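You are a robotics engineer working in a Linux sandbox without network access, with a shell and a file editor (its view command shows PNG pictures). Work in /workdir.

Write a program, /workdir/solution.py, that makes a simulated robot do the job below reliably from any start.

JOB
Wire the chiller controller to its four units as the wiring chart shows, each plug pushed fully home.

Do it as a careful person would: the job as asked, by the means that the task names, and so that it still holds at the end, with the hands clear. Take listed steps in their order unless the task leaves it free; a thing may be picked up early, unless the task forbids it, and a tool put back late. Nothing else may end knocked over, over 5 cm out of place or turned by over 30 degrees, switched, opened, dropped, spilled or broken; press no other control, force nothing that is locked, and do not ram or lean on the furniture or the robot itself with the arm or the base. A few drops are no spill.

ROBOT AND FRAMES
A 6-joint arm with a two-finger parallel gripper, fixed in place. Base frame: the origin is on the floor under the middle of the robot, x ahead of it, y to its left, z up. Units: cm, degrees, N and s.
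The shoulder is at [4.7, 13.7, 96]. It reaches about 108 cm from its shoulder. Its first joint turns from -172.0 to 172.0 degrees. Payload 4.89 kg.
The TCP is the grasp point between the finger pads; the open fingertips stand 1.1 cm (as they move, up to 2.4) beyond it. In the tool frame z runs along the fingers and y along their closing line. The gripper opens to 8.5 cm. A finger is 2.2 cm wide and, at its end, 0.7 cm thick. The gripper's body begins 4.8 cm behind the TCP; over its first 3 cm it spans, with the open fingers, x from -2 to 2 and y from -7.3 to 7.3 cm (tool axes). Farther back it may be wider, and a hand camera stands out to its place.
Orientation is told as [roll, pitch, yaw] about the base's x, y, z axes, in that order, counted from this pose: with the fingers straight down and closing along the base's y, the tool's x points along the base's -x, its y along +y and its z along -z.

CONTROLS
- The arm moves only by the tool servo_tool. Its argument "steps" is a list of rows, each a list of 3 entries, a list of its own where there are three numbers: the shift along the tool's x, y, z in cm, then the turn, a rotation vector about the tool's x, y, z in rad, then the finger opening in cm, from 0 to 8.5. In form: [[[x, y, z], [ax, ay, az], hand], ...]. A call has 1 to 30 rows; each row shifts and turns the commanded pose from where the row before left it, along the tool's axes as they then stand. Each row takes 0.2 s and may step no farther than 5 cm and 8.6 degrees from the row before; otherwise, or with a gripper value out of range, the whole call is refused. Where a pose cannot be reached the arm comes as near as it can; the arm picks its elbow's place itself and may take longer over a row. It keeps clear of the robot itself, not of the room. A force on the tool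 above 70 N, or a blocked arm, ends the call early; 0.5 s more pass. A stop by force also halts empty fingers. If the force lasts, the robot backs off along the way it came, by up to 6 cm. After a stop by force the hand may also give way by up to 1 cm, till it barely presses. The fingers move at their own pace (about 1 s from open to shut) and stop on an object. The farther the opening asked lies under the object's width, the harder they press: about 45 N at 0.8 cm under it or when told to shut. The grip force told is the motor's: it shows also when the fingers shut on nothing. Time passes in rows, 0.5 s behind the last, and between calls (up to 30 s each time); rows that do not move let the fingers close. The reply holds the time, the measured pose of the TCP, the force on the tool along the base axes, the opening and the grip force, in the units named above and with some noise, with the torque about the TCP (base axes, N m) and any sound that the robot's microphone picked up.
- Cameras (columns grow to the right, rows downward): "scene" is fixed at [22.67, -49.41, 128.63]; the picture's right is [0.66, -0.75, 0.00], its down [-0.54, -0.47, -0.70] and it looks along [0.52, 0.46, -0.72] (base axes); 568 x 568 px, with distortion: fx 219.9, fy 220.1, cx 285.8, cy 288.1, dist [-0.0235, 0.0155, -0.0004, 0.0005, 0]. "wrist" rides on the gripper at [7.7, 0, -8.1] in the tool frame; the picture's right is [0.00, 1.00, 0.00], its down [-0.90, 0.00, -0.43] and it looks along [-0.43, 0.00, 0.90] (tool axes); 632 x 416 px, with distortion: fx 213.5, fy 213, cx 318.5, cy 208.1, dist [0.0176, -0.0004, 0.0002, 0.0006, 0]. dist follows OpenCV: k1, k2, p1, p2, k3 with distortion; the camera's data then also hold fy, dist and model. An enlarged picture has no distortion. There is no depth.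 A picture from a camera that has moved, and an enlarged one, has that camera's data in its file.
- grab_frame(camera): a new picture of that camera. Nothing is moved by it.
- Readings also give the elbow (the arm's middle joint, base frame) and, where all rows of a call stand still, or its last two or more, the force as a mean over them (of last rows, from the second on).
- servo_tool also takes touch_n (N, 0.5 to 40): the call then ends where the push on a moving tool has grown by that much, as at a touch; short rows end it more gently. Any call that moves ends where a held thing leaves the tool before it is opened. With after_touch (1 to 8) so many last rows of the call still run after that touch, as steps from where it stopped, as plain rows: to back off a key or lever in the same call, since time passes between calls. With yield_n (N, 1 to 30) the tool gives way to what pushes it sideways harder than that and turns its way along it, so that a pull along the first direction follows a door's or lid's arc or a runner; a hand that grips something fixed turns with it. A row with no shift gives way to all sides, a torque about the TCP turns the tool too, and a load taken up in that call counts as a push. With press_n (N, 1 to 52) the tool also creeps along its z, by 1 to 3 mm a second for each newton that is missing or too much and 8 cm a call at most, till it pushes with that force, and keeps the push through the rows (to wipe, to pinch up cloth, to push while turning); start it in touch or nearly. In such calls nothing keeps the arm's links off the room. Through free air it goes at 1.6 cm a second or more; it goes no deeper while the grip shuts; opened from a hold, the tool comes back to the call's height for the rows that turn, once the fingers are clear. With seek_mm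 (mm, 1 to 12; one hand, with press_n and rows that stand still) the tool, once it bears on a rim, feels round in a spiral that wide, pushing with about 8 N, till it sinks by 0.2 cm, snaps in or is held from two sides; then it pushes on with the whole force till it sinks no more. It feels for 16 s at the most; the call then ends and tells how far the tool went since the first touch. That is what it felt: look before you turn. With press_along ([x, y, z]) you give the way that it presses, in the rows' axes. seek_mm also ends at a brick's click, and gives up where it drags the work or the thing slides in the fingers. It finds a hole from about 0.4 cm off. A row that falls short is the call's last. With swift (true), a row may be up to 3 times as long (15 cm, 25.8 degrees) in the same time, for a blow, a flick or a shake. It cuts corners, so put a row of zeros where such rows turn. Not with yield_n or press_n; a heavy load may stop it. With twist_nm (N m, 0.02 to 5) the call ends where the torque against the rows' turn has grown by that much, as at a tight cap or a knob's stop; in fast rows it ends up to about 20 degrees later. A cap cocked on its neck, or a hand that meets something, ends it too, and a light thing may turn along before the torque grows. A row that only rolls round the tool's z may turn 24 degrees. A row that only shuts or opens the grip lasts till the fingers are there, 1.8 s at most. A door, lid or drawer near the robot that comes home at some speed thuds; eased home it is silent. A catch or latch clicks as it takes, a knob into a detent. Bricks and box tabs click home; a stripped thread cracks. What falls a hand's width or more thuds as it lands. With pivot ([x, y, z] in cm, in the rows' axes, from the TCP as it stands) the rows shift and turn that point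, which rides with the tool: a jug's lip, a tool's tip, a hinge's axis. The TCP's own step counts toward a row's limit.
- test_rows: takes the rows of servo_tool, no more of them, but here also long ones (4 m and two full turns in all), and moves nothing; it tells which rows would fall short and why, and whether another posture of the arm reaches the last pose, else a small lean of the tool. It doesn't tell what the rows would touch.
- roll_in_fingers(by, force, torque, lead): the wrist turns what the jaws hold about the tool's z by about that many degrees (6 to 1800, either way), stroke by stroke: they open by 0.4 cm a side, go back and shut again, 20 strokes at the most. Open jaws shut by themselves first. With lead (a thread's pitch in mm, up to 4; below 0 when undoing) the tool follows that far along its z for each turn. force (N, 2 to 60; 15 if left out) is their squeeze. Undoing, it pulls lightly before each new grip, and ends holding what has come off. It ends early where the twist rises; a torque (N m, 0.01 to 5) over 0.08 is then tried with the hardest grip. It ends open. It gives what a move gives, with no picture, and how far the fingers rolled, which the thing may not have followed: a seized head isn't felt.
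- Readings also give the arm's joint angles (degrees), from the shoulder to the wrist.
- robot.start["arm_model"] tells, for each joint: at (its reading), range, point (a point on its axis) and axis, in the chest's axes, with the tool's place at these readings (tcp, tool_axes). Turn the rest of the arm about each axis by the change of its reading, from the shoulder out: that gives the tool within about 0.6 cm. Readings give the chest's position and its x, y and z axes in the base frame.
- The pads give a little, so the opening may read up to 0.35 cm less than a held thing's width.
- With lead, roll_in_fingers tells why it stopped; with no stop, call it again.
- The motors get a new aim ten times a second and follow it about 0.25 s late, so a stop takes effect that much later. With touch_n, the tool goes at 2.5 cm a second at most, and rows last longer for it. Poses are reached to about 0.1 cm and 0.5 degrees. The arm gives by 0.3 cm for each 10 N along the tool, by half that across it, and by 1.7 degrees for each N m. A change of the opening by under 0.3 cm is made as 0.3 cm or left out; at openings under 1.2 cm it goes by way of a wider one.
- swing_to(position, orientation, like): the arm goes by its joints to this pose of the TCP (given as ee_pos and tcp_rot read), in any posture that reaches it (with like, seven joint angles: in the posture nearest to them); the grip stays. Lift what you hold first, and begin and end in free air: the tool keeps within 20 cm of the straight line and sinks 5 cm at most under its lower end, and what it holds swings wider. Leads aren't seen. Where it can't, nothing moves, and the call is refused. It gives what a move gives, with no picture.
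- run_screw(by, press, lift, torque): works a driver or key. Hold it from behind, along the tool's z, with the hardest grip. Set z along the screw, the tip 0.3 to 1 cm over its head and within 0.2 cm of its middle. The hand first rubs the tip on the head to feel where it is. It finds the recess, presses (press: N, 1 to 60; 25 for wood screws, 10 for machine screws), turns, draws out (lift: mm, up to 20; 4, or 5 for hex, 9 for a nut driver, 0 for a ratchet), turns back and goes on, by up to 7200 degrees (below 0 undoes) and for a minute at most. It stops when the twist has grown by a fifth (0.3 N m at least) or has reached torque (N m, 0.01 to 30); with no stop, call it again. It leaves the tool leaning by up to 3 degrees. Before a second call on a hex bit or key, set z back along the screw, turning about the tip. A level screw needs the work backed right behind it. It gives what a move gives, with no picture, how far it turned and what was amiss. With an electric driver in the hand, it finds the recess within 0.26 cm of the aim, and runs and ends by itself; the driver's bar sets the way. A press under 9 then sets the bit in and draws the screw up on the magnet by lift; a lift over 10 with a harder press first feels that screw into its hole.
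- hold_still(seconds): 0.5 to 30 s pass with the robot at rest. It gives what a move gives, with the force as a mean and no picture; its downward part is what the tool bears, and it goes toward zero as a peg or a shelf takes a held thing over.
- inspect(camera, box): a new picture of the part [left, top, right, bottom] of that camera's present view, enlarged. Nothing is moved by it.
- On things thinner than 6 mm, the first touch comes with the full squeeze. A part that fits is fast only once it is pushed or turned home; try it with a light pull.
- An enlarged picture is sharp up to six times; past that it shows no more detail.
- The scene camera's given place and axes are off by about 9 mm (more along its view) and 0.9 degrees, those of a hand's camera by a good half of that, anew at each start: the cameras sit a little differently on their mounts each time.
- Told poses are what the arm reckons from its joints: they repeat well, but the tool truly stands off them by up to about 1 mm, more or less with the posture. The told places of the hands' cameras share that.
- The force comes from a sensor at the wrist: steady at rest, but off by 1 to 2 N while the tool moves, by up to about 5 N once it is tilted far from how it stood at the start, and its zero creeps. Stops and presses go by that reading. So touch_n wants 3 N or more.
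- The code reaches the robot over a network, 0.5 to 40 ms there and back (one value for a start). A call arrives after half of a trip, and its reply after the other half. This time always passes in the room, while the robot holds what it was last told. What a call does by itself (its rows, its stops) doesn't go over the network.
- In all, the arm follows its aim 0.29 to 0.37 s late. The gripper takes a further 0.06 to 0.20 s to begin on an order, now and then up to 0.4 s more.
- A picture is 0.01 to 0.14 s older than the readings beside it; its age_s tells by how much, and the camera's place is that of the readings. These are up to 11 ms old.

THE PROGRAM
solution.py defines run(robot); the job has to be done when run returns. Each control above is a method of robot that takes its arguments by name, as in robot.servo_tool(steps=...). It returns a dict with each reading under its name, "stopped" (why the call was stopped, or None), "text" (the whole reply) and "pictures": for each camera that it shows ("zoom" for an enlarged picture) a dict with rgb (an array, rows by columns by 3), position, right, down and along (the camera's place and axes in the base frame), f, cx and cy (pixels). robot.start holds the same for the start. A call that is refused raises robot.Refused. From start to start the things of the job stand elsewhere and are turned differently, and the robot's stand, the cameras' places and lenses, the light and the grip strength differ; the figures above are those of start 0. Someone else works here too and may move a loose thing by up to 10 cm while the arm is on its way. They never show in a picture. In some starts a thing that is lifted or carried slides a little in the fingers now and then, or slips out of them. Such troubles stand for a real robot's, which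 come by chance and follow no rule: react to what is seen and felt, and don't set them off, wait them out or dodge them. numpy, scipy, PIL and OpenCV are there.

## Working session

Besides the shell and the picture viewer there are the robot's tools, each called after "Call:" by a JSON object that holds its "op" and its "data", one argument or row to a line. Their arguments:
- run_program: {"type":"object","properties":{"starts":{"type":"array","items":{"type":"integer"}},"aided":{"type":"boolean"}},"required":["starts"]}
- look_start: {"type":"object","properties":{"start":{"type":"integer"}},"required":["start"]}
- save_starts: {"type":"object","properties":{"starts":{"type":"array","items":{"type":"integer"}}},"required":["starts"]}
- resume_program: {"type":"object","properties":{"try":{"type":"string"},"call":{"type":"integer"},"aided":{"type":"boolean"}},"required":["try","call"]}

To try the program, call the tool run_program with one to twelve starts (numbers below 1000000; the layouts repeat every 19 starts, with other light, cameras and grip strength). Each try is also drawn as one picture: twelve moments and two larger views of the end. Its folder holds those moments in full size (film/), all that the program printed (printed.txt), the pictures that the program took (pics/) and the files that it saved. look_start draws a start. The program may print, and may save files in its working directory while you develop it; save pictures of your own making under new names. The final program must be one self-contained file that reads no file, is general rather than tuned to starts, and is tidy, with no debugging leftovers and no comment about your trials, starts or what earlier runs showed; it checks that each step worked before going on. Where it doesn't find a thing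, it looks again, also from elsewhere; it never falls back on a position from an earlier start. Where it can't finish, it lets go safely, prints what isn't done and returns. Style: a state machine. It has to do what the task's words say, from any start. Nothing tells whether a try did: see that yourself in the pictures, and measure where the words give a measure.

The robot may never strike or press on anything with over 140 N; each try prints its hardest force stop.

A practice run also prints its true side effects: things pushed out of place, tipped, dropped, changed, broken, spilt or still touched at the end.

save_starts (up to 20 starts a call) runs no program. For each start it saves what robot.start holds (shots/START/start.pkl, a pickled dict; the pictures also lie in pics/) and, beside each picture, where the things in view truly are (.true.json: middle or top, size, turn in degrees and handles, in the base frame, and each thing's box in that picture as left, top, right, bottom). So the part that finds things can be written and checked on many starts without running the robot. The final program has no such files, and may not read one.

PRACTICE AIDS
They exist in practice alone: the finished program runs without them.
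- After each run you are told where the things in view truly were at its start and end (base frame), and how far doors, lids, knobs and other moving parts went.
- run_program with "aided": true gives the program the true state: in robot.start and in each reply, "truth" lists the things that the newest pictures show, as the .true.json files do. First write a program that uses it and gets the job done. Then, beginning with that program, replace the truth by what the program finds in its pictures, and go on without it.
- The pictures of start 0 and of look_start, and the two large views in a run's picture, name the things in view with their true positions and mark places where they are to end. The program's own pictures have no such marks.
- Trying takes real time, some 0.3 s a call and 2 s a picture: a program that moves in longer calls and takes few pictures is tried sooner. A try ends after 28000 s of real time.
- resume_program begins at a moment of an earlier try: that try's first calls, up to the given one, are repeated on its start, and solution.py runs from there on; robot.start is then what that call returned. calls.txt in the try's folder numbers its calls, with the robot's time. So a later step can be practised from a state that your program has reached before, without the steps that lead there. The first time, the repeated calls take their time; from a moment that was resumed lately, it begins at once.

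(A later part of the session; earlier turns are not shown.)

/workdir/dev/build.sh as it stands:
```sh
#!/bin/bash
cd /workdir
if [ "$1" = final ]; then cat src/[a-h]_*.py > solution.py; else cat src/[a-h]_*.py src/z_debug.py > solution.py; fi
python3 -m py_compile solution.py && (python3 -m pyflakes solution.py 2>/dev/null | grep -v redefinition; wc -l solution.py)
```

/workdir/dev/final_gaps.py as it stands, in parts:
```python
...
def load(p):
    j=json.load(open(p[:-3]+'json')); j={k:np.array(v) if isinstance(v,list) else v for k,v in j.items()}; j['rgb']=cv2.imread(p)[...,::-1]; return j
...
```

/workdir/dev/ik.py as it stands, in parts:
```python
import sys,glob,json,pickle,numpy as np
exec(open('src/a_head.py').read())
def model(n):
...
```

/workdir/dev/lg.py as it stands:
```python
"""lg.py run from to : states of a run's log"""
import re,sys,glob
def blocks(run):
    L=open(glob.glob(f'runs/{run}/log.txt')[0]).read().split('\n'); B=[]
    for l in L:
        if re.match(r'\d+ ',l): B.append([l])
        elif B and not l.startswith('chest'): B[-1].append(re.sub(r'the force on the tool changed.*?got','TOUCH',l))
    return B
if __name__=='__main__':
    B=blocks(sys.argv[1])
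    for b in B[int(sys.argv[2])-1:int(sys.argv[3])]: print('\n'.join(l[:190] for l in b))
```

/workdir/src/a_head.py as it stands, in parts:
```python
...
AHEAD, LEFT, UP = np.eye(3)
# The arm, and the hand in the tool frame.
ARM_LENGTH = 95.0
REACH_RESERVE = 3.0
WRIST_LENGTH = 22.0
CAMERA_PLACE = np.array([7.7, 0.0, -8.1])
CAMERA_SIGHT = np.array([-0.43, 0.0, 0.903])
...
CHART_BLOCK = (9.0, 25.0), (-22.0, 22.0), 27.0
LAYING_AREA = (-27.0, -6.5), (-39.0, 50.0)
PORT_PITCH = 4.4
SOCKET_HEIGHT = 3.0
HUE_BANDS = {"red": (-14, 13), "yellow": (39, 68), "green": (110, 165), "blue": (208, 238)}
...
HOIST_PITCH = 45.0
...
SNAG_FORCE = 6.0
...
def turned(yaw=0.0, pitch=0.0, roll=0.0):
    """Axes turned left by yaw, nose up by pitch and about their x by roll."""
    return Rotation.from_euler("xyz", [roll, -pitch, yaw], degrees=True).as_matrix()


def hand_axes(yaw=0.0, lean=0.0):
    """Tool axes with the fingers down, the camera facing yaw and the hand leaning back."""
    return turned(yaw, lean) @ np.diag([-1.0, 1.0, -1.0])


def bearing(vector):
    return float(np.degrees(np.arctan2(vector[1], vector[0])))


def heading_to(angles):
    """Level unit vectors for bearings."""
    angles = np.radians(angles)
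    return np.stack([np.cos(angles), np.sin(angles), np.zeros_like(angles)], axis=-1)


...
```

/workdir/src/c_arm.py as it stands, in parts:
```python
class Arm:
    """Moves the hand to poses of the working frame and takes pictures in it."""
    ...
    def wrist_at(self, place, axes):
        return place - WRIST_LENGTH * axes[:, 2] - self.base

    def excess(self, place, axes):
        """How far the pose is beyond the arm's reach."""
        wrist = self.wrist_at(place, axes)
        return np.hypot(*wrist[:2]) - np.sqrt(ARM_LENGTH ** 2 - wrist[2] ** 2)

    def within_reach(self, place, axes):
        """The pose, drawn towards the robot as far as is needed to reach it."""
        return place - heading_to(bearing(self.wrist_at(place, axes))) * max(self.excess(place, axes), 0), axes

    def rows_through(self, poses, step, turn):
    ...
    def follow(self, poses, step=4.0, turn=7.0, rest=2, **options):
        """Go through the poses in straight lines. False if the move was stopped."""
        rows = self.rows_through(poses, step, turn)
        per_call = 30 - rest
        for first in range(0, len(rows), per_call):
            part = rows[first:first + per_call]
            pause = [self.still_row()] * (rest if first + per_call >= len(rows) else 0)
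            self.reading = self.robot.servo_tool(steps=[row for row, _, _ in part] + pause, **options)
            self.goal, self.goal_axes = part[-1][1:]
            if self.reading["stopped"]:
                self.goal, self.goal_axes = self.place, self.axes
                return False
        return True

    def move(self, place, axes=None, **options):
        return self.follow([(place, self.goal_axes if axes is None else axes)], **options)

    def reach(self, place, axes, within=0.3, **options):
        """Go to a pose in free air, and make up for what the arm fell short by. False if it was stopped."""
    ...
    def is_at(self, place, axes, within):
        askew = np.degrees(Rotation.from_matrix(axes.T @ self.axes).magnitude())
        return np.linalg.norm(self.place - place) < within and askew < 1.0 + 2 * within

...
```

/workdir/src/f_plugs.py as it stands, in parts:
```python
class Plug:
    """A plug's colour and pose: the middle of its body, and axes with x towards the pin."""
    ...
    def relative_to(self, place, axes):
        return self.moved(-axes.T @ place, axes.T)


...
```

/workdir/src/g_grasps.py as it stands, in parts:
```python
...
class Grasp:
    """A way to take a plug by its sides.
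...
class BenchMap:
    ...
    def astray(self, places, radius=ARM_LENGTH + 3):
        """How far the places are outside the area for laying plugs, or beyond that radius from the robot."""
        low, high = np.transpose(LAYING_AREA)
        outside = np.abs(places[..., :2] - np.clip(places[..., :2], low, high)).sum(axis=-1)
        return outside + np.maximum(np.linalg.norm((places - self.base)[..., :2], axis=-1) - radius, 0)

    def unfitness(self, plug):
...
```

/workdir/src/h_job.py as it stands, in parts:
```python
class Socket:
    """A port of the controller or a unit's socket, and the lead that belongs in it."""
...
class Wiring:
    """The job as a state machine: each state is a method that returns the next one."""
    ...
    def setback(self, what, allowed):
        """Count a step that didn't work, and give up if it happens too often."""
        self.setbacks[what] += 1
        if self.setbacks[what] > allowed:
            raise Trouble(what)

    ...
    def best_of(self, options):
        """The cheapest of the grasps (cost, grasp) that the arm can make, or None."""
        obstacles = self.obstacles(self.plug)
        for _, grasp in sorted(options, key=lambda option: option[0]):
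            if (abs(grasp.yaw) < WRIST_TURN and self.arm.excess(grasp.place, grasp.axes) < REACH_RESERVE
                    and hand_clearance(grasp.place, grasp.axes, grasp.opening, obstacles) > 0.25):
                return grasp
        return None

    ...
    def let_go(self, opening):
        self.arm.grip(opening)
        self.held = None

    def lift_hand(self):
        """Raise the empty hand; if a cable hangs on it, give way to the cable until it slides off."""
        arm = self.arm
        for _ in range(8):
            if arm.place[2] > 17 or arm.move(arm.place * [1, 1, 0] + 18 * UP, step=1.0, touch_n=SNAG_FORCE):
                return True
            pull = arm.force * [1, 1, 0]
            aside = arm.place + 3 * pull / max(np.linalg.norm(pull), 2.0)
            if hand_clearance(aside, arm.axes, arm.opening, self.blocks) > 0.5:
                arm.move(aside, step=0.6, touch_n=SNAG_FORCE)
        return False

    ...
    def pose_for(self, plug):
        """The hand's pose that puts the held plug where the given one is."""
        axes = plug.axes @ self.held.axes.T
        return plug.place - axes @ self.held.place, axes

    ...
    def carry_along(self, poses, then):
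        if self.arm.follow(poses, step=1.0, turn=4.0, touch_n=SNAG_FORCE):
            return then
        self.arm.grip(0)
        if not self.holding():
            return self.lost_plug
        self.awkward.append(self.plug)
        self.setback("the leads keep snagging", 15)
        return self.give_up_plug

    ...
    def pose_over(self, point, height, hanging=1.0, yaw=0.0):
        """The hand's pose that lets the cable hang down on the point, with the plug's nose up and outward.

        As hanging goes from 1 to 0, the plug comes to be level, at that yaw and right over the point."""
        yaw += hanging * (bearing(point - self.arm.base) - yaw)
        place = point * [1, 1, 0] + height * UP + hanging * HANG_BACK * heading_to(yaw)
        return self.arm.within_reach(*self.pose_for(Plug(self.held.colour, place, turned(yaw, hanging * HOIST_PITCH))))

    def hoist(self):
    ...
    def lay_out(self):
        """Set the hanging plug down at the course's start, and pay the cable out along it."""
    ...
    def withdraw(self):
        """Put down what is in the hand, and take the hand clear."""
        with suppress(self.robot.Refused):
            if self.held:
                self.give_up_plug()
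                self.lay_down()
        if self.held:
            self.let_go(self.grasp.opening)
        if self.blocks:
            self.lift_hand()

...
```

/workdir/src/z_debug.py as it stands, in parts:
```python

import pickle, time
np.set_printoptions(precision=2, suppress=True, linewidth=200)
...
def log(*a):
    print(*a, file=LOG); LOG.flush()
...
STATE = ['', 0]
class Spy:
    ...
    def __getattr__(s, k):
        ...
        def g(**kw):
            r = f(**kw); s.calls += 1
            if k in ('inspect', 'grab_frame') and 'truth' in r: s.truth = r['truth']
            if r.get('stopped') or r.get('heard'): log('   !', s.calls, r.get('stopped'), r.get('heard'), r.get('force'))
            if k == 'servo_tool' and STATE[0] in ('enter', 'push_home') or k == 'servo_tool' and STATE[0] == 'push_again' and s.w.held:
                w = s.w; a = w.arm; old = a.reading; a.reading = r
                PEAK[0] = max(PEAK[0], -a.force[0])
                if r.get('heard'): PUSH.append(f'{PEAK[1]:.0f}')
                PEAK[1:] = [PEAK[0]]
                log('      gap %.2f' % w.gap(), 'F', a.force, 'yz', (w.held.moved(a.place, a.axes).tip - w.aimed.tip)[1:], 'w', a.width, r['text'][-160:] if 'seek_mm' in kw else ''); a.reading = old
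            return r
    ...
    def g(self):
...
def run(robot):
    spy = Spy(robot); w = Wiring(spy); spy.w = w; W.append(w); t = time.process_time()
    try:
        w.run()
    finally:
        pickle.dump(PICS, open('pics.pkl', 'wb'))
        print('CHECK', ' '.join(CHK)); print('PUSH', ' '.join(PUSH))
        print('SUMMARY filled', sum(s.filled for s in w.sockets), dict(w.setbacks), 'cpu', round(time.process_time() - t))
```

```bash
cd /workdir && cp -r src /tmp/src_candidate1 && python3 - <<'E'
import re
def sub(path, old, new):
    s=open(path).read(); assert s.count(old)==1,(path,old,s.count(old)); open(path,'w').write(s.replace(old,new))
sub('src/a_head.py','''ARM_LENGTH = 95.0
''','''ARM_LENGTH = 95.0
FOLDED_LENGTH = 36.0
SHOULDER_ROOM = 25.0
''')
sub('src/a_head.py','''LAYING_AREA = (-27.0, -6.5), (-39.0, 50.0)
''','''LAYING_AREA = (-27.0, -6.5), (-39.0, 50.0)
NEAREST_LAYING = 45.0
''')
sub('src/c_arm.py','''        """How far the pose is beyond the arm's reach."""
        wrist = self.wrist_at(place, axes)
        return np.hypot(*wrist[:2]) - np.sqrt(ARM_LENGTH ** 2 - wrist[2] ** 2)

    def within_reach(self, place, axes):
        """The pose, drawn towards the robot as far as is needed to reach it."""
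        return place - heading_to(bearing(self.wrist_at(place, axes))) * max(self.excess(place, axes), 0), axes
''','''        """How far the pose is beyond the arm's reach or, below 0, too near to the robot."""
        wrist = self.wrist_at(place, axes)
        radius = np.hypot(*wrist[:2])
        limits = np.sqrt(np.maximum(np.square([FOLDED_LENGTH, ARM_LENGTH]) - wrist[2] ** 2, SHOULDER_ROOM ** 2))
        return radius - np.clip(radius, *limits)

    def within_reach(self, place, axes):
        """The pose, shifted towards the robot or away from it as far as is needed to reach it."""
        return place - heading_to(bearing(self.wrist_at(place, axes))) * self.excess(place, axes), axes
''')
sub('src/c_arm.py','''        """Go through the poses in straight lines. False if the move was stopped."""''',
'''        """Go through the poses in straight lines, as far as the arm reaches. False if the move was stopped."""''')
sub('src/c_arm.py','''            if self.reading["stopped"]:
                self.goal, self.goal_axes = self.place, self.axes
                return False
        return True
''','''            if self.reading["stopped"] or "out of reach" in self.reading["text"]:
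                self.goal, self.goal_axes = self.place, self.axes
                break
        return not self.reading["stopped"]
''')
sub('src/g_grasps.py','''        """How far the places are outside the area for laying plugs, or beyond that radius from the robot."""
        low, high = np.transpose(LAYING_AREA)
        outside = np.abs(places[..., :2] - np.clip(places[..., :2], low, high)).sum(axis=-1)
        return outside + np.maximum(np.linalg.norm((places - self.base)[..., :2], axis=-1) - radius, 0)
''','''        """How far the places are outside the area for laying plugs, too near to the robot or beyond that radius."""
        low, high = np.transpose(LAYING_AREA)
        outside = np.abs(places[..., :2] - np.clip(places[..., :2], low, high)).sum(axis=-1)
        distance = np.linalg.norm((places - self.base)[..., :2], axis=-1)
        return outside + np.abs(distance - np.clip(distance, NEAREST_LAYING, radius))
''')
sub('src/h_job.py','''self.arm.excess(grasp.place, grasp.axes) < REACH_RESERVE''','''abs(self.arm.excess(grasp.place, grasp.axes)) < REACH_RESERVE''')
sub('src/h_job.py','''        if self.arm.follow(poses, step=1.0, turn=4.0, touch_n=SNAG_FORCE):
            return then
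''','''        if self.arm.follow(poses, step=1.0, turn=4.0, touch_n=SNAG_FORCE) and self.arm.is_at(*poses[-1], 1.5):
            return then
''')
sub('src/h_job.py','''self.setback("the leads keep snagging", 15)''','''self.setback("the plugs can't be carried to their places", 15)''')
sub('src/h_job.py','''        As hanging goes from 1 to 0, the plug comes to be level, at that yaw and right over the point."""
''','''        As hanging goes from 1 to 0, the plug comes to be level, at that yaw and right over the point.
        Near the robot the nose is raised less, to leave room for the wrist."""
''')
sub('src/h_job.py','''        return self.arm.within_reach(*self.pose_for(Plug(self.held.colour, place, turned(yaw, hanging * HOIST_PITCH))))
''','''        poses = [self.pose_for(Plug(self.held.colour, place, turned(yaw, pitch)))
                 for pitch in np.linspace(hanging * HOIST_PITCH, 0, 10)]
        return self.arm.within_reach(*next((pose for pose in poses if self.arm.excess(*pose) >= 0), poses[-1]))
''')
sub('src/h_job.py','''        arm = self.arm
        self.shifts[self.held.colour] += 1
        place, axes = self.pose_for(self.spot)
        for _ in range(3):
            if arm.move(np.append(arm.goal[:2], place[2]), axes, step=0.5, touch_n=4) or arm.place[2] < place[2] + 3:
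                break
        self.let_go(2.8)
        return self.rise
''','''        """Lower the held plug, and let go once it is down."""
        arm = self.arm
        place, axes = self.pose_for(self.spot)
        for _ in range(3):
            arm.move(np.append(arm.goal[:2], place[2]), axes, step=0.5, touch_n=4)
            if arm.place[2] < place[2] + 3:
                self.shifts[self.held.colour] += 1
                self.let_go(2.8)
                return self.rise
        self.setback("the plugs can't be put down", 8)
        return self.give_up_plug
''')
sub('src/h_job.py','''        with suppress(self.robot.Refused):''','''        with suppress(Trouble, self.robot.Refused):''')
sub('src/z_debug.py','''            if r.get('stopped') or r.get('heard'):''','''            if 'out of reach' in r['text']: log('   ! SHORT', STATE, re.search('out of reach.*', r['text'])[0][:170]); SHORT.append(STATE[0])
            if r.get('stopped') or r.get('heard'):''')
sub('src/z_debug.py','import pickle, time','import pickle, time, re\nSHORT = []')
sub('src/z_debug.py',"dict(w.setbacks), 'cpu'","dict(w.setbacks), 'short', SHORT, 'cpu'")
E
dev/build.sh; awk 'length>120' src/[a-h]_*.py
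grep -h -A1 "lay_down call" runs/0{19,20,22,23}_*/log.txt | grep "   !" | head; 
cat > dev/nearsim.py <<'E'
"""which logged courses does the near limit alter?"""
import glob,re,pickle,sys,numpy as np
exec(''.join(open(f).read() for f in sorted(glob.glob('src/[a-h]_*.py'))))
FR=pickle.load(open('dev/frames.pkl','rb'))
class R: start={'chest position':[0,0,96.]}
for run in sorted(glob.glob('runs/0[12][0-9]_start*')):
    if int(run[5:8])<19: continue
    try: log=open(run+'/log.txt').read()
    except: continue
    L=int(run.split('start')[1])%19
    for m in re.finditer(r'-> (\S+) (\[.*?\]|None) (\S+) course (\[\[.*)',log):
        c=np.array(eval(m[4]),float); c=np.column_stack([c,np.zeros(3)])
        w=Wiring.__new__(Wiring); a=w.arm=Arm.__new__(Arm); a.robot=R; a.origin,a.frame=FR[L]
        p=Plug('red',np.array([0,0,.85]),np.eye(3)); w.grasp=g=Grasp(p); w.held=p.relative_to(g.place,g.axes); w.course=c
        if m[2]=='None': w.target=None; w.spot=Plug('red',c[2]+.85*UP,turned(bearing(c[2]-c[1])))
        else: w.target=Socket(np.array([0,c[2,1],3.]),True)
        w.carry_along=lambda poses,then: poses
        new=w.lay_out(); F=FOLDED_LENGTH; FOLDED_LENGTH=0; S=SHOULDER_ROOM; SHOULDER_ROOM=0; old=w.lay_out(); FOLDED_LENGTH=F; SHOULDER_ROOM=S
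        d=[np.degrees(Rotation.from_matrix(x[1].T@y[1]).magnitude()) for x,y in zip(old,new)]
        if max(d)>0.1: print(run[5:],L,m[2][:4],m[4],'turn',np.round(d).astype(int),'shift %.1f'%max(np.linalg.norm(x[0]-y[0]) for x,y in zip(old,new)),'old min %.1f'%min(np.linalg.norm(a.wrist_at(*x)) for x in old))
E
python3 dev/nearsim.py
```

```text
1722 solution.py
   ! 120 stopped in row 7: the force on the tool changed by as much as was asked; the commanded pose now lies on the row's line, as far along as the tool got None [-0.8, 0.1, 1.4]
   ! 72 stopped in row 7: the force on the tool changed by as much as was asked; the commanded pose now lies on the row's line, as far along as the tool got None [0.9, 0.1, 0.6]
   ! 99 stopped in row 7: the force on the tool changed by as much as was asked; the commanded pose now lies on the row's line, as far along as the tool got None [0.3, 0.1, 1.2]
   ! 100 None thud [-0.2, -0.9, 0.7]
   ! 126 None thud [-1.0, -0.2, 0.4]
   ! 152 None thud [-0.7, -0.7, 0.2]
   ! 125 stopped in row 6: the force on the tool changed by as much as was asked; the commanded pose now lies on the row's line, as far along as the tool got None [0.2, 0.0, 0.2]
   ! 72 stopped in row 8: the force on the tool changed by as much as was asked; the commanded pose now lies on the row's line, as far along as the tool got None [-0.4, -0.2, 1.2]
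   ! 101 stopped in row 8: the force on the tool changed by as much as was asked; the commanded pose now lies on the row's line, as far along as the tool got None [0.3, -0.2, 1.2]
   ! 70 stopped in row 4: the force on the tool changed by as much as was asked; the commanded pose now lies on the row's line, as far along as the tool got None [0.0, 2.6, -0.3]
019_start112 17 None [[-25, 16], [-29, -6], [-7, -14]] turn [0 0 0 0 5 0 0 0 0] shift 0.2 old min 35.0
019_start114 0 None [[-25, 1], [-29, -22], [-9, -10]] turn [ 0  0  0 10 23 13  0  0  0] shift 0.9 old min 28.5
019_start114 0 None [[-25, 1], [-29, -22], [-9, -10]] turn [ 0  0  0 10 23 13  0  0  0] shift 0.9 old min 28.5
019_start114 0 None [[-25, 1], [-29, -22], [-9, -10]] turn [ 0  0  0 10 23 13  0  0  0] shift 0.9 old min 28.5
019_start114 0 [-0. [[-7, -26], [-23, -10], [-2, -2]] turn [0 0 0 0 5 0 0 0 0] shift 0.2 old min 35.0
019_start114 0 [-0. [[-7, -26], [-23, -10], [-2, -2]] turn [0 0 0 0 5 0 0 0 0] shift 0.2 old min 35.0
019_start118 4 None [[-6, -39], [-29, -39], [-9, -28]] turn [0 0 0 0 5 0 0 0 0] shift 0.2 old min 35.4
021_start131 17 None [[-25, 16], [-29, -6], [-7, -14]] turn [0 0 0 0 5 0 0 0 0] shift 0.2 old min 35.0
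021_start133 0 None [[-25, 1], [-29, -22], [-9, -10]] turn [ 0  0  0 10 23 13  0  0  0] shift 0.9 old min 28.5
021_start133 0 None [[-25, 1], [-29, -22], [-9, -10]] turn [ 0  0  0 10 23 13  0  0  0] shift 0.9 old min 28.5
021_start133 0 None [[-25, 1], [-29, -22], [-9, -10]] turn [ 0  0  0 10 23 13  0  0  0] shift 0.9 old min 28.5
021_start133 0 None [[-25, -14], [-29, 8], [-18, 28]] turn [0 0 0 5 5 0 0 0 0] shift 0.2 old min 34.6
021_start133 0 [-0. [[-7, -26], [-23, -10], [-2, -2]] turn [0 0 0 0 5 0 0 0 0] shift 0.2 old min 35.0
021_start137 4 None [[-6, -39], [-29, -39], [-9, -28]] turn [0 0 0 0 5 0 0 0 0] shift 0.2 old min 35.4
021_start137 4 None [[-6, -39], [-29, -39], [-9, -28]] turn [0 0 0 0 5 0 0 0 0] shift 0.2 old min 35.4
022_start143 10 None [[-6, -38], [-29, -34], [-7, -26]] turn [0 0 0 0 5 0 0 0 0] shift 0.2 old min 35.4
023_start144 11 None [[-9, -38], [-29, -26], [-25, -4]] turn [ 0  0  0  0 18 17  4  0  0] shift 0.7 old min 30.0
023_start145 12 None [[-25, 1], [-29, -22], [-9, -10]] turn [0 0 0 0 9 0 0 0 0] shift 0.4 old min 33.7
```

Call:
{"op": "run_program", "data": {
  "starts": [152,163,164,169],
  "aided": true
}}

```text
start 152: the program ran to its end; ended at 1354 s after 525 calls; force stops 0; side effects: none; picture: runs/027_start152/film.png
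truly, at the start (base frame, cm): red lead middle [27.8, -38.6, 74.3]; red plug middle [40.5, -42.1, 74.8], turned -119.0 degrees; red plug middle [37.6, -47.4, 74.8], turned -119.0 degrees; blue lead middle [41.8, -26.9, 74.3]; blue plug middle [54.0, -31.5, 74.8], turned -124.0 degrees; blue plug middle [50.7, -36.5, 74.8], turned -124.0 degrees; yellow lead middle [65.1, -4.3, 74.3]; yellow plug middle [73.7, -14.1, 74.8], turned -152.0 degrees; yellow plug middle [68.4, -17.0, 74.8], turned -152.0 degrees; green lead middle [54.2, -14.8, 74.3]; green plug middle [63.9, -23.6, 74.8], turned -145.0 degrees; green plug middle [58.9, -27.0, 74.8], turned -145.0 degrees
truly, at the end (base frame, cm): red lead middle [56.2, -21.4, 75.1]; red plug middle [72.8, -20.5, 77.0], turned -135.0 degrees; red plug middle [55.4, -37.9, 77.0], turned -136.0 degrees; blue lead middle [64.1, -14.3, 75.4]; blue plug middle [81.3, -12.0, 77.0], turned -135.0 degrees; blue plug middle [61.6, -31.7, 77.0], turned -136.0 degrees; yellow lead middle [48.1, -29.3, 76.3]; yellow plug middle [47.3, -45.9, 77.0], turned 45.0 degrees; yellow plug middle [64.7, -28.6, 77.0], turned 45.0 degrees; green lead middle [41.4, -37.8, 75.9]; green plug middle [38.9, -54.4, 77.0], turned 96.0 degrees; green plug middle [58.5, -34.8, 77.0], turned -135.0 degrees; wiring chart middle [78.3, -48.7, 87.3], turned -132.0 degrees
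CHECK 0.01/1.0 0.02/1.0 0.01/1.0 0.00/1.0 0.04/1.0 0.00/1.0 0.06/1.0 0.05/1.0
PUSH 20 11 20 13 16 16 23 12
SUMMARY filled 8 {"the plugs can't be carried to their places": 1} short ['lay_out'] cpu 35

start 163: the program ran to its end; ended at 1107 s after 469 calls; force stops 0; side effects: none; picture: runs/027_start163/film.png
truly, at the start (base frame, cm): red lead middle [41.2, -31.4, 74.3]; red plug middle [52.5, -38.1, 74.8], turned -134.0 degrees; red plug middle [48.3, -42.4, 74.8], turned -134.0 degrees; blue lead middle [56.5, -11.2, 74.3]; blue plug middle [63.8, -22.1, 74.8], turned -160.0 degrees; blue plug middle [58.2, -24.2, 74.8], turned -160.0 degrees; yellow lead middle [68.6, 3.6, 74.3]; yellow plug middle [80.7, -1.5, 74.8], turned -126.0 degrees; yellow plug middle [77.2, -6.3, 74.8], turned -126.0 degrees; green lead middle [66.1, -6.4, 74.3]; green plug middle [74.9, -16.1, 74.8], turned -151.0 degrees; green plug middle [69.7, -19.0, 74.8], turned -151.0 degrees
truly, at the end (base frame, cm): red lead middle [65.0, -16.1, 75.3]; red plug middle [62.4, -30.8, 77.0], turned -135.0 degrees; red plug middle [79.8, -13.4, 77.0], turned -134.0 degrees; blue lead middle [71.6, -7.7, 76.3]; blue plug middle [68.7, -24.6, 77.0], turned -135.0 degrees; blue plug middle [88.4, -4.9, 77.0], turned 45.0 degrees; yellow lead middle [55.2, -22.3, 75.3]; yellow plug middle [71.8, -21.5, 77.0], turned -135.0 degrees; yellow plug middle [54.4, -38.9, 77.0], turned -134.0 degrees; green lead middle [48.7, -30.5, 76.3]; green plug middle [65.6, -27.7, 77.0], turned 45.0 degrees; wiring chart middle [93.1, -38.7, 87.3], turned -134.0 degrees; cracked impeller middle [122.8, 0.3, 75.4], turned -135.0 degrees; scrap tray middle [112.5, 22.5, 75.5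], turned -135.0 degrees
CHECK 0.01/1.0 0.05/1.0 -0.06/1.0 -0.01/1.0 -0.05/0.7 -0.08/1.0 -0.01/1.0 -0.01/1.0
PUSH 12 13 16 19 26 22 11 14
SUMMARY filled 8 {"the plugs can't be carried to their places": 1} short [] cpu 33

start 164: the program ran to its end; ended at 1000 s after 443 calls; force stops 0; side effects: none; picture: runs/027_start164/film.png
truly, at the start (base frame, cm): red lead middle [34.8, -34.9, 74.3]; red plug middle [47.9, -34.0, 74.8], turned -99.0 degrees; red plug middle [46.9, -39.9, 74.8], turned -99.0 degrees; blue lead middle [55.9, -16.1, 74.3]; blue plug middle [64.0, -26.4, 74.8], turned -155.0 degrees; blue plug middle [58.5, -28.9, 74.8], turned -155.0 degrees; yellow lead middle [72.7, 4.0, 74.3]; yellow plug middle [81.6, -5.7, 74.8], turned -151.0 degrees; yellow plug middle [76.3, -8.6, 74.8], turned -151.0 degrees; green lead middle [68.6, -11.5, 74.3]; green plug middle [78.1, -20.5, 74.8], turned -147.0 degrees; green plug middle [73.0, -23.8, 74.8], turned -147.0 degrees
truly, at the end (base frame, cm): red lead middle [66.8, -17.9, 75.1]; red plug middle [83.4, -17.0, 77.0], turned -134.0 degrees; red plug middle [66.0, -34.3, 77.0], turned -135.0 degrees; blue lead middle [74.5, -10.9, 75.5]; blue plug middle [91.9, -8.5, 77.0], turned -135.0 degrees; blue plug middle [72.2, -28.1, 77.0], turned -135.0 degrees; yellow lead middle [58.9, -25.7, 75.8]; yellow plug middle [75.3, -25.0, 77.0], turned -134.0 degrees; yellow plug middle [57.9, -42.4, 77.0], turned -135.0 degrees; green lead middle [52.1, -34.5, 75.9]; green plug middle [49.5, -50.9, 77.0], turned 12.0 degrees; green plug middle [69.1, -31.3, 77.0], turned -134.0 degrees; wiring chart middle [90.1, -45.5, 87.3], turned -142.0 degrees; cracked impeller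 middle [126.3, -3.3, 75.4], turned -135.0 degrees
CHECK 0.06/1.0 0.05/1.0 0.01/1.0 0.02/1.0 -0.01/1.0 0.02/1.0 0.02/1.0 0.06/1.0
PUSH 10 15 20 11 25 14 17 14
SUMMARY filled 8 {} short [] cpu 28

start 169: the program ran to its end; ended at 1009 s after 441 calls; force stops 0; side effects: none; picture: runs/027_start169/film.png
truly, at the start (base frame, cm): red lead middle [35.3, -36.7, 74.3]; red plug middle [42.4, -47.7, 74.8], turned -161.0 degrees; red plug middle [36.7, -49.7, 74.8], turned -161.0 degrees; blue lead middle [42.1, -24.3, 74.3]; blue plug middle [54.7, -27.9, 74.8], turned -119.0 degrees; blue plug middle [51.8, -33.1, 74.8], turned -119.0 degrees; yellow lead middle [60.8, -1.7, 74.3]; yellow plug middle [72.7, -7.0, 74.8], turned -127.0 degrees; yellow plug middle [69.0, -11.8, 74.8], turned -127.0 degrees; green lead middle [60.1, -18.4, 74.3]; green plug middle [73.0, -19.9, 74.8], turned -110.0 degrees; green plug middle [71.0, -25.5, 74.8], turned -110.0 degrees
truly, at the end (base frame, cm): red lead middle [61.8, -25.0, 76.2]; red plug middle [59.0, -41.4, 77.0], turned -136.0 degrees; red plug middle [76.3, -24.0, 77.0], turned -7.0 degrees; blue lead middle [66.9, -18.7, 77.2]; blue plug middle [84.8, -15.5, 77.0], turned -135.0 degrees; blue plug middle [65.2, -35.2, 77.0], turned -161.0 degrees; yellow lead middle [51.9, -33.7, 76.2]; yellow plug middle [50.9, -49.5, 77.0], turned 119.0 degrees; yellow plug middle [68.2, -32.1, 77.0], turned -134.0 degrees; green lead middle [46.8, -42.5, 76.2]; green plug middle [42.4, -58.0, 77.0], turned -135.0 degrees; green plug middle [62.0, -38.3, 77.0], turned 51.0 degrees; cracked impeller middle [119.2, -10.3, 75.4], turned -135.0 degrees; scrap tray middle [109.0, 11.9, 75.5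], turned -135.0 degrees
CHECK 0.04/1.0 0.05/0.7 0.04/1.0 0.02/1.0 -0.01/0.7 -0.00/1.0 0.05/1.0 0.04/1.0
PUSH 20 16 15 15 21 15 9 20
SUMMARY filled 8 {} short [] cpu 30
```

```bash
cd /workdir; python3 dev/cyc.py runs/027_start152 runs/027_start163 runs/027_start164 runs/027_start169; grep -n -B14 -A22 "SHORT" runs/027_start152/log.txt | cut -c1-260; echo; grep -n -B16 -A14 "SETBACK the plugs can't be carr" runs/027_start163/log.txt | cut -c1-260; grep -c thud runs/027_*/log.txt
```

```text
129-50 survey call 207 t 541.6
130-51 choose call 215 t 549.9
131-   loose y(-7.4,23.7,0.85|-16,0) y(-24.4,12.9,0.84|-92,0) g(-9.0,-10.3,0.84|30,0) b(-8.6,31.8,0.84|-5,0) b(-7.2,46.0,0.84|20,-1) g(-18.1,2.7,0.84|56,0)
132-   -> y(-7.4,23.7,0.85|-16,0) None y(-17.5,-19.1,0.85|60,0) course [[-6, -35], [-29, -39], [-18, -19]]
133-52 study call 215 t 549.9
134-   rest y(-7.3,23.8,0.85|-17,1) conf 0.95 roll -6 err [ 0.03 -0.06  0.13] yaw -83 tilt 90
135-    y(-7.3,23.8,0.85|-17,1) {'front': 0.9, 'lean': 20, 'twist': 0, 'floor': 0.2, 'opening': 3.2}
136-53 pick_up call 219 t 556.5
137-   fit y(-7.3,23.8,0.86|-17,0) conf 0.62 d [-0.   -0.01  0.01] [0.1 0.3 0.1] err [ 0.03 -0.07  0.14] yaw -83 tilt 90
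138-   fit y(-7.4,23.7,0.86|-17,0) conf 0.86 d [-0.04 -0.04  0.  ] [-2.6  0.3 -0.7] err [-0.02 -0.1   0.14] yaw -83 tilt 90
139-   width 1.68 40.1 F [ 0.91 -0.17 -0.58] off [ 0.   -0.   -0.06]
140-54 hoist call 225 t 567.1
141-   F [ 0.54  0.59 -1.62] off [-0.03  0.02 -0.05]
142-55 lay_out call 227 t 589.8
143:   ! SHORT ['lay_out', 55] out of reach, approached as far as the arm can: row 5 (row 5: the arm would meet the robot's body; short by 0.7 cm and 1.0 degrees)
144-   width 1.72 39.3 F [ 1.12  0.18 -1.28] off [0.01 0.01 0.  ]
145-   SETBACK the plugs can't be carried to their places
146-   F [ 1.12  0.18 -1.28] off [0.01 0.01 0.  ]
147-56 give_up_plug call 232 t 628.6
148-57 lay_down call 234 t 645.3
149-58 rise call 236 t 648.9
150-59 survey call 237 t 656.1
151-60 choose call 245 t 664.8
152-   loose g(-8.9,-10.3,0.84|30,0) y(-21.6,-12.2,0.84|50,-0) y(-8.4,-33.2,0.84|-11,0) b(-8.6,31.8,0.84|-5,-0) g(-18.1,2.7,0.84|55,0) b(-7.2,46.1,0.84|20,-1)
153-   -> b(-8.6,31.8,0.84|-5,-0) [0.  2.2 3. ] None course [[-8, 30], [-22, 12], [-2, 2]]
154-61 study call 245 t 664.8
155-   rest b(-8.5,31.7,0.91|-5,-0) conf 0.86 roll 1 err [ 0.04 -0.09  0.19] yaw 0 tilt 90
156-    b(-8.5,31.7,0.91|-5,-0) {'front': 0.9, 'lean': 20, 'twist': 0, 'floor': 0.2, 'opening': 3.2}
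157-62 pick_up call 249 t 670.4
158-   fit b(-8.5,31.8,0.89|-5,-1) conf 0.90 d [-0.01  0.01 -0.02] [-0.2  0.5  0.1] err [ 0.03 -0.08  0.17] yaw 1 tilt 90
159-   fit b(-8.5,31.7,0.88|-6,-1) conf 1.00 d [ 0.   -0.   -0.01] [-0.5  0.1 -0.2] err [ 0.03 -0.08  0.16] yaw 0 tilt 90
160-   width 1.6 40.2 F [ 0.21  0.17 -0.5 ] off [0.02 0.04 0.03]
161-63 hoist call 255 t 680.9
162-   F [-0.14  0.35 -1.47] off [-0.19  0.14 -0.12]
163-64 lay_out call 257 t 704.6
164-   F [ 0.09 -0.01 -0.85] off [ 0.11 -0.09  0.03]
165-65 aim call 261 t 740.6

146-51 release call 219 t 575.5
147-52 rise call 221 t 579.9
148-53 survey call 222 t 584.9
149-54 choose call 230 t 593.6
150-   loose y(-7.0,-7.6,0.84|-18,0) b(-9.6,33.2,0.84|-32,1) g(-9.4,-34.7,0.84|-34,-0) g(-25.7,-3.9,0.85|79,1) b(-8.3,49.2,0.85|25,-0)
151-   -> y(-7.0,-7.6,0.84|-18,0) [  0.07 -18.     3.01] None course None
152-55 study call 230 t 593.6
153-   rest y(-6.9,-7.6,0.92|-19,-1) conf 0.81 roll 1 err [ 0.03 -0.08  0.15] yaw 0 tilt 90
154-    y(-6.9,-7.6,0.92|-19,-1) {'front': 0.9, 'lean': 20, 'twist': 0, 'floor': 0.55, 'opening': 3.2}
155-56 pick_up call 234 t 599.1
156-   fit y(-6.9,-7.6,0.90|-19,-1) conf 0.81 d [ 0.    0.01 -0.02] [-0.  0. -0.] err [ 0.04 -0.07  0.12] yaw 0 tilt 90
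157-   fit y(-6.9,-7.6,0.89|-19,-1) conf 1.00 d [ 0.01  0.01 -0.01] [-1.   0.1 -0.1] err [ 0.05 -0.07  0.12] yaw -0 tilt 90
158-   width 1.64 33.8 F [3.76 2.81 4.04] off [0.11 0.11 0.17]
159-57 carry call 240 t 609.8
160-   ! 241 stopped in row 4: the force on the tool changed by as much as was asked; the commanded pose now lies on the row's line, as far along as the tool got None [0.3, 0.3, 0.7]
161-   width 1.77 33.7 F [-0.01  0.46  0.73] off [-0.01  0.01 -0.02]
162:   SETBACK the plugs can't be carried to their places
163-   F [-0.01  0.46  0.73] off [-0.01  0.01 -0.02]
164-58 give_up_plug call 242 t 613.0
165-59 lay_down call 243 t 615.2
166-   ! 244 stopped in row 6: the force on the tool changed by as much as was asked; the commanded pose now lies on the row's line, as far along as the tool got None [0.4, -0.1, 1.6]
167-60 rise call 245 t 618.7
168-61 survey call 246 t 625.5
169-62 choose call 254 t 634.0
170-   loose y(-9.1,-9.4,0.84|-28,0) b(-9.5,33.2,0.84|-32,0) g(-9.4,-34.7,0.84|-34,0) b(-8.3,49.3,0.84|24,-1) g(-25.7,-3.9,0.85|80,0)
171-   -> y(-9.1,-9.4,0.84|-28,0) [  0.07 -18.     3.01] None course None
172-63 study call 254 t 634.0
173-   rest y(-9.0,-9.4,0.86|-27,-1) conf 0.82 roll 1 err [ 0.01 -0.04  0.08] yaw 0 tilt 90
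174-    y(-9.0,-9.4,0.86|-27,-1) {'front': 0.9, 'lean': 20, 'twist': 0, 'floor': 0.2, 'opening': 3.2}
175-64 pick_up call 258 t 641.5
176-   fit y(-8.9,-9.4,0.89|-28,0) conf 0.82 d [ 0.01 -0.01  0.03] [-1.1 -1.  -0.4] err [ 0.02 -0.05  0.11] yaw -0 tilt 90
runs/027_start152/log.txt:0
runs/027_start163/log.txt:0
runs/027_start164/log.txt:0
runs/027_start169/log.txt:0Traceback (most recent call last):
  File "/workdir/dev/cyc.py", line 36, in <module>
    C=cycles(run); print('==',run,len(C),'cycles')
  File "/workdir/dev/cyc.py", line 6, in cycles
    for b in blocks(run):
             ~~~~~~^^^^^
  File "/workdir/dev/lg.py", line 4, in blocks
    L=open(glob.glob(f'runs/{run}/log.txt')[0]).read().split('\n'); B=[]
           ~~~~~~~~~~~~~~~~~~~~~~~~~~~~~~~~^^^
IndexError: list index out of range
```

```bash
cd /workdir && cat > dev/nearik.py <<'E'
import glob,re,pickle,sys,numpy as np
sys.path.insert(0,'dev')
from ik import model
exec(''.join(open(f).read() for f in sorted(glob.glob('src/[a-h]_*.py'))))
np.set_printoptions(precision=1,suppress=True,linewidth=200)
fk,ik,_=model(0)
FR=pickle.load(open('dev/frames.pkl','rb'))
class R: start={'chest position':[0,0,96.]}
def show(tag,p,A):
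    q,e=ik(p,A); pts=fk(q)[2]
    print(tag,'q',q,'e %.1f'%e,'w22 %.1f'%np.linalg.norm(p-22*A[:,2]-[0,0,96]),'w1',pts[4]-[6,0,96],'w2',pts[5]-[6,0,96])
if __name__=='__main__':
    for l in open('runs/026_start0/printed.txt').read().split('\n')[1:11]:
        az,lean,*zs=l.split()
        for s in zs[2:]:
            z,r=s.split(':')
            if r!='None': show(f'{az} {lean} {s}',heading_to(float(az))*float(r)+float(z)*UP,hand_axes(float(az),float(lean)))
    c=np.array([[-6.5,-35,0],[-29,-39,0],[-17.5,-19.1,0.]])
    w=Wiring.__new__(Wiring); a=w.arm=Arm.__new__(Arm); a.robot=R; a.origin,a.frame=FR[0]
    p=Plug('red',np.array([0,0,.85]),np.eye(3)); w.grasp=g=Grasp(p); w.held=p.relative_to(g.place,g.axes); w.course=c
    w.target=None; w.spot=Plug('red',c[2]+.85*UP,turned(bearing(c[2]-c[1])))
    w.carry_along=lambda poses,then: poses
    for p,A in w.lay_out(): show(str(p),a.origin+a.frame@p,a.frame@A)
E
python3 dev/nearik.py; sed -n 228,238p runs/027_start152/calls.txt
```

```text
-25 65 106:46 q [-78.2 -37.4   0.  160.5 175.2  43.4 -29.5] e 0.0 w22 32.4 w1 [ 2.1 -6.7 12.4] w2 [14.6 -4.1 12.3]
-25 65 96:50 q [-67.5  15.6   0.  162.1 235.3  52.3 -21.1] e 0.0 w22 31.5 w1 [  5.7 -11.8   1.8] w2 [17.4 -6.9  1.8]
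-25 65 86:52 q [-63.6  50.9   0.  155.3 265.3  55.5 -18.7] e 0.0 w22 32.1 w1 [  7.6 -13.7  -8.3] w2 [19.  -8.1 -8.4]
-25 50 106:36 q [-127.2  -81.7    0.   137.3   41.5   42.4 -108.6] e 1.0 w22 30.8 w1 [ 6.4  7.3 28.3] w2 [16.5 -0.4 28.3]
-25 50 96:46 q [-68.8 -18.8   0.  161.5 183.5  58.  -31.6] e 0.0 w22 32.4 w1 [ 4.3 -9.1  9. ] w2 [16.1 -4.5  9. ]
-25 50 86:48 q [-64.7  28.9   0.  162.6 234.   60.7 -28.1] e 0.0 w22 31.4 w1 [  6.1 -11.2  -1.2] w2 [17.5 -5.8 -1.2]
-25 35 106:32 q [-126.3  -78.7    0.   132.9   46.3   56.2 -103.8] e 0.4 w22 34.1 w1 [ 6.4  7.5 31.3] w2 [16.7  0.  31.3]
-25 35 96:34 q [-99.  -77.7   0.  154.6  87.8  56.5 -70.7] e 0.0 w22 28.0 w1 [ 1.2  3.2 17.9] w2 [13.8  1.2 17.9]
-25 35 86:44 q [-63.5   0.8   0.  162.1 191.6  69.  -33.1] e 0.0 w22 32.4 w1 [  6.  -10.5   5. ] w2 [17.4 -4.9  5. ]
-25 20 106:26 q [-126.7  -76.4    0.   129.4   48.8   71.2 -102.4] e 0.7 w22 35.8 w1 [ 6.5  7.6 33.6] w2 [16.7 -0.  33.6]
-25 20 96:28 q [-102.6  -77.5    0.   148.5   75.4   70.5  -76.9] e 0.0 w22 29.1 w1 [ 1.7  4.2 22. ] w2 [14.1  1.4 22. ]
-25 20 86:38 q [-64.2 -20.1   0.  159.8 155.4  77.5 -37.5] e 0.0 w22 32.3 w1 [ 5.3 -9.4 10. ] w2 [16.8 -3.9 10. ]
-25 10 106:22 q [-126.6  -75.7    0.   128.4   50.7   80.9 -101.7] e 0.6 w22 36.5 w1 [ 6.5  7.6 34.2] w2 [16.7  0.  34.2]
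-25 10 96:26 q [-87.9 -66.5   0.  147.6  85.6  81.1 -62.5] e 0.0 w22 31.0 w1 [ 0.7  0.3 23. ] w2 [13.4  0.8 23. ]
-25 10 86:32 q [-68.  -34.2   0.  159.4 132.6  83.2 -42.6] e 0.0 w22 30.5 w1 [ 3.7 -7.3 12.6] w2 [15.5 -2.5 12.6]
-60 65 106:44 q [-118.   -35.4    0.   159.4  172.7   39.8  -34.1] e 0.0 w22 30.8 w1 [-3.1 -7.3 12.7] w2 [  8.1 -13.3  12.7]
-60 65 96:46 q [-111.    12.6    0.   164.   229.8   45.3  -27.7] e 0.4 w22 27.7 w1 [ -3.5 -11.1   2.4] w2 [  8.4 -15.6   2.4]
-60 65 86:48 q [-107.2   52.9    0.   158.   266.3   48.3  -24.6] e 0.0 w22 28.1 w1 [ -3.4 -13.4  -8. ] w2 [  8.7 -17.2  -8. ]
-60 50 106:32 q [-170.   -77.     0.   136.    36.9   45.5 -119.5] e 1.6 w22 28.5 w1 [ 7.8  0.6 29.8] w2 [ 10.  -11.9  29.8]
-60 50 96:44 q [-108.6  -17.8    0.   160.3  180.7   54.9  -36.1] e 0.0 w22 30.6 w1 [ -2.8 -10.6   9.4] w2 [  9.2 -14.6   9.4]
-60 50 86:46 q [-104.4   27.1    0.   161.5  229.    57.6  -32.2] e 0.0 w22 29.4 w1 [ -2.7 -13.2  -0.9] w2 [  9.6 -16.4  -0.9]
-60 35 106:28 q [-170.   -75.6    0.   131.8   42.7   58.5 -114. ] e 1.0 w22 32.0 w1 [ 8.6  0.8 32.4] w2 [ 10.8 -11.7  32.4]
-60 35 96:32 q [-136.   -70.8    0.   154.7   93.5   56.2  -73.1] e 0.0 w22 26.5 w1 [ 1.3  0.3 18.2] w2 [10.2 -8.8 18.2]
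-60 35 86:42 q [-103.2    0.8    0.   160.8  188.7   66.9  -37.6] e 0.0 w22 30.5 w1 [ -2.3 -12.8   5.3] w2 [ 10.1 -15.7   5.3]
-60 20 106:22 q [-170.   -73.9    0.   129.1   48.    72.7 -111.2] e 1.2 w22 33.9 w1 [ 8.7  0.8 34.2] w2 [ 10.9 -11.7  34.2]
-60 20 96:26 q [-138.6  -71.3    0.   148.9   81.7   70.4  -77.9] e 0.0 w22 27.7 w1 [ 2.   0.8 22. ] w2 [10.4 -8.8 22. ]
-60 20 86:34 q [-108.   -25.     0.   160.9  149.6   75.3  -46.2] e 0.0 w22 28.5 w1 [-2.2 -9.1 10.4] w2 [  9.9 -13.   10.4]
-60 10 96:24 q [-126.9  -62.4    0.   147.4   88.9   80.8  -66.6] e 0.0 w22 29.6 w1 [-0.3 -1.5 23.2] w2 [ 9.9 -9.2 23.2]
-60 10 86:28 q [-112.7  -39.1    0.   160.2  127.1   82.1  -52.3] e 0.0 w22 26.8 w1 [-2.  -6.5 12.8] w2 [  9.7 -11.4  12.8]
[ -2.2 -36.1  52.8] q [-84.9  -2.3   0.  107.6 168.   67.3 -11.2] e 0.0 w22 62.2 w1 [  3.9 -35.9  32.1] w2 [ 16.6 -34.8  32.1]
[ -2.2 -36.1  46.1] q [-84.9   1.    0.  114.7 178.5  67.3 -11.2] e 0.0 w22 58.1 w1 [  3.9 -35.9  25.5] w2 [ 16.6 -34.8  25.5]
[ -9.1 -37.5  39.8] q [-92.1  -2.4   0.  128.7 188.1  63.5 -13.4] e 0.0 w22 49.5 w1 [ -0.4 -29.8  19.3] w2 [ 12.3 -30.3  19.3]
[-15.9 -39.   33.5] q [-101.4   -3.3    0.   141.8  198.7   58.5  -16.6] e 0.0 w22 41.1 w1 [ -4.  -23.2  13.1] w2 [  8.5 -25.7  13.1]
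[-22.9 -39.9  27.7] q [-112.7  -13.3    0.   147.3  174.    53.3  -35.4] e 0.0 w22 37.4 w1 [ -6.5 -17.3  14.1] w2 [  5.2 -22.2  14.1]
[-24.1 -34.8  21.6] q [-114.   -14.1    0.   146.4  146.3   48.6  -69.4] e 0.0 w22 36.8 w1 [ -6.9 -17.4  14.9] w2 [  4.7 -22.5  14.9]
[-22.2 -28.5  15.5] q [-104.8   -3.7    0.   143.9  140.6   51.2  -89.4] e 0.0 w22 38.6 w1 [ -5.  -21.8  12.3] w2 [  7.2 -25.1  12.3]
[-19.9 -23.2   9.4] q [-89.7   8.1   0.  138.6 144.7  62.6 -94.5] e 0.0 w22 43.3 w1 [  0.8 -27.5   9.3] w2 [ 13.5 -27.5   9.3]
[-18.  -19.9   5.4] q [-79.9  16.3   0.  134.9 149.4  70.1 -95.3] e 0.0 w22 46.6 w1 [  6.1 -30.2   6.5] w2 [ 18.6 -28.    6.5]
228 601.7 s servo_tool
229 613.6 s servo_tool
230 624.9 s servo_tool
231 627.3 s servo_tool
232 628.6 s servo_tool
233 640.6 s servo_tool
234 645.3 s servo_tool
235 647.4 s servo_tool
236 648.9 s servo_tool
237 656.1 s servo_tool
238 658.6 s servo_tool
```

View /workdir/runs/027_start152/film.png

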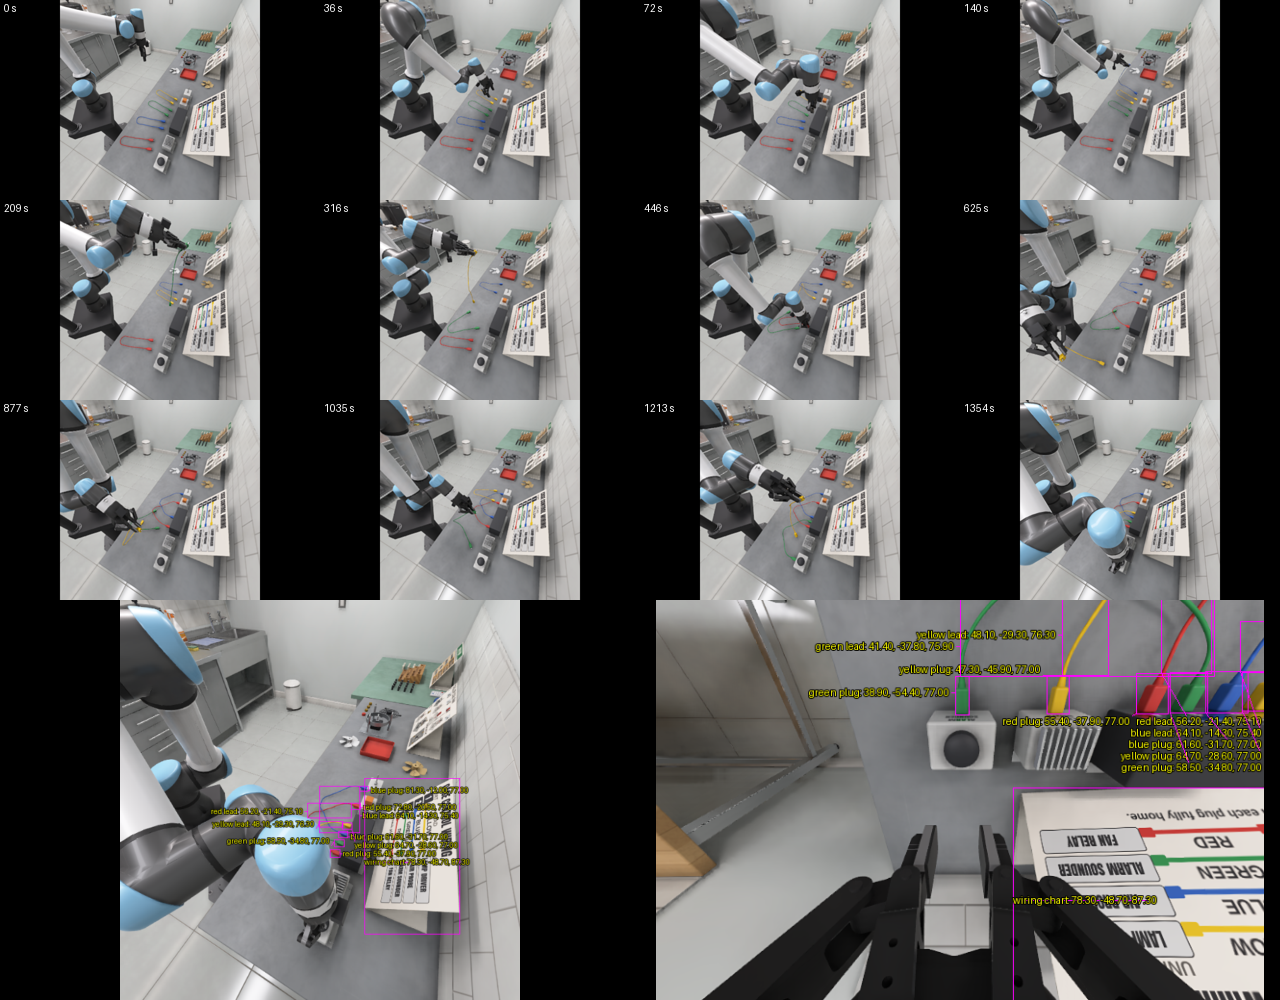

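```bash
cd /workdir && ls runs/027_start152/film; python3 - <<'E'
import cv2,glob,numpy as np
f=sorted(glob.glob('runs/027_start152/film/*'))
a=[cv2.imread(x) for x in f if x.endswith('png') or x.endswith('jpg')]
print([x.shape for x in a])
im=np.hstack([cv2.resize(a[i],(850,850)) for i in (0,7)]); cv2.imwrite('/tmp/f.png',im)
E
python3 - <<'E'
import pickle
for s in range(19):
    d=pickle.load(open(f'/workdir/shots/{s}/start.pkl','rb')); print(s,d['pictures']['scene']['position'],d['pictures']['scene']['along'])
E
```

```text
00_0s.png
01_36s.png
02_72s.png
03_140s.png
04_209s.png
05_316s.png
06_446s.png
07_625s.png
08_877s.png
09_1035s.png
10_1213s.png
11_1354s.png
[(400, 640, 3), (400, 640, 3), (400, 640, 3), (400, 640, 3), (400, 640, 3), (400, 640, 3), (400, 640, 3), (400, 640, 3), (400, 640, 3), (400, 640, 3), (400, 640, 3), (400, 640, 3)]
0 [ 22.67 -49.41 128.63] [ 0.5242  0.4591 -0.7172]
1 [  5.84  64.1  129.21] [ 0.659  -0.7041 -0.2645]
2 [ 40.4  -49.48 144.45] [ 0.3146  0.4062 -0.8579]
3 [ 40.33 -49.59 144.38] [ 0.2518  0.3267 -0.911 ]
4 [ 22.55  49.04 128.91] [ 0.4286 -0.75   -0.5038]
5 [ 22.71 -64.59 128.56] [ 0.5513  0.3161 -0.7721]
6 [ 22.55 -64.49 144.51] [ 0.4328  0.3954 -0.8102]
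7 [ 22.57 -64.3  144.64] [ 0.4436  0.5479 -0.7092]
8 [ 40.24  48.91 128.93] [ 0.1883 -0.8535 -0.4858]
9 [  5.78  64.11 129.07] [ 0.6047 -0.7005 -0.379 ]
10 [ 40.49  64.   128.92] [ 0.3799 -0.7828 -0.4928]
11 [ 22.48  63.9  145.13] [ 0.3791 -0.8639 -0.3316]
12 [  5.72 -64.27 144.79] [ 0.5614  0.5728 -0.5972]
13 [ 22.64 -49.24 128.75] [ 0.5007  0.5961 -0.6277]
14 [  5.27  63.79 145.24] [ 0.2088 -0.947  -0.2441]
15 [ 22.85 -49.72 128.64] [ 0.6662  0.2223 -0.7119]
16 [ 40.35  64.   128.83] [ 0.2679 -0.7813 -0.5637]
17 [ 39.85  48.89 128.92] [-0.1132 -0.8652 -0.4885]
18 [  5.89 -64.49 128.8 ] [ 0.6999  0.4051 -0.5883]
```

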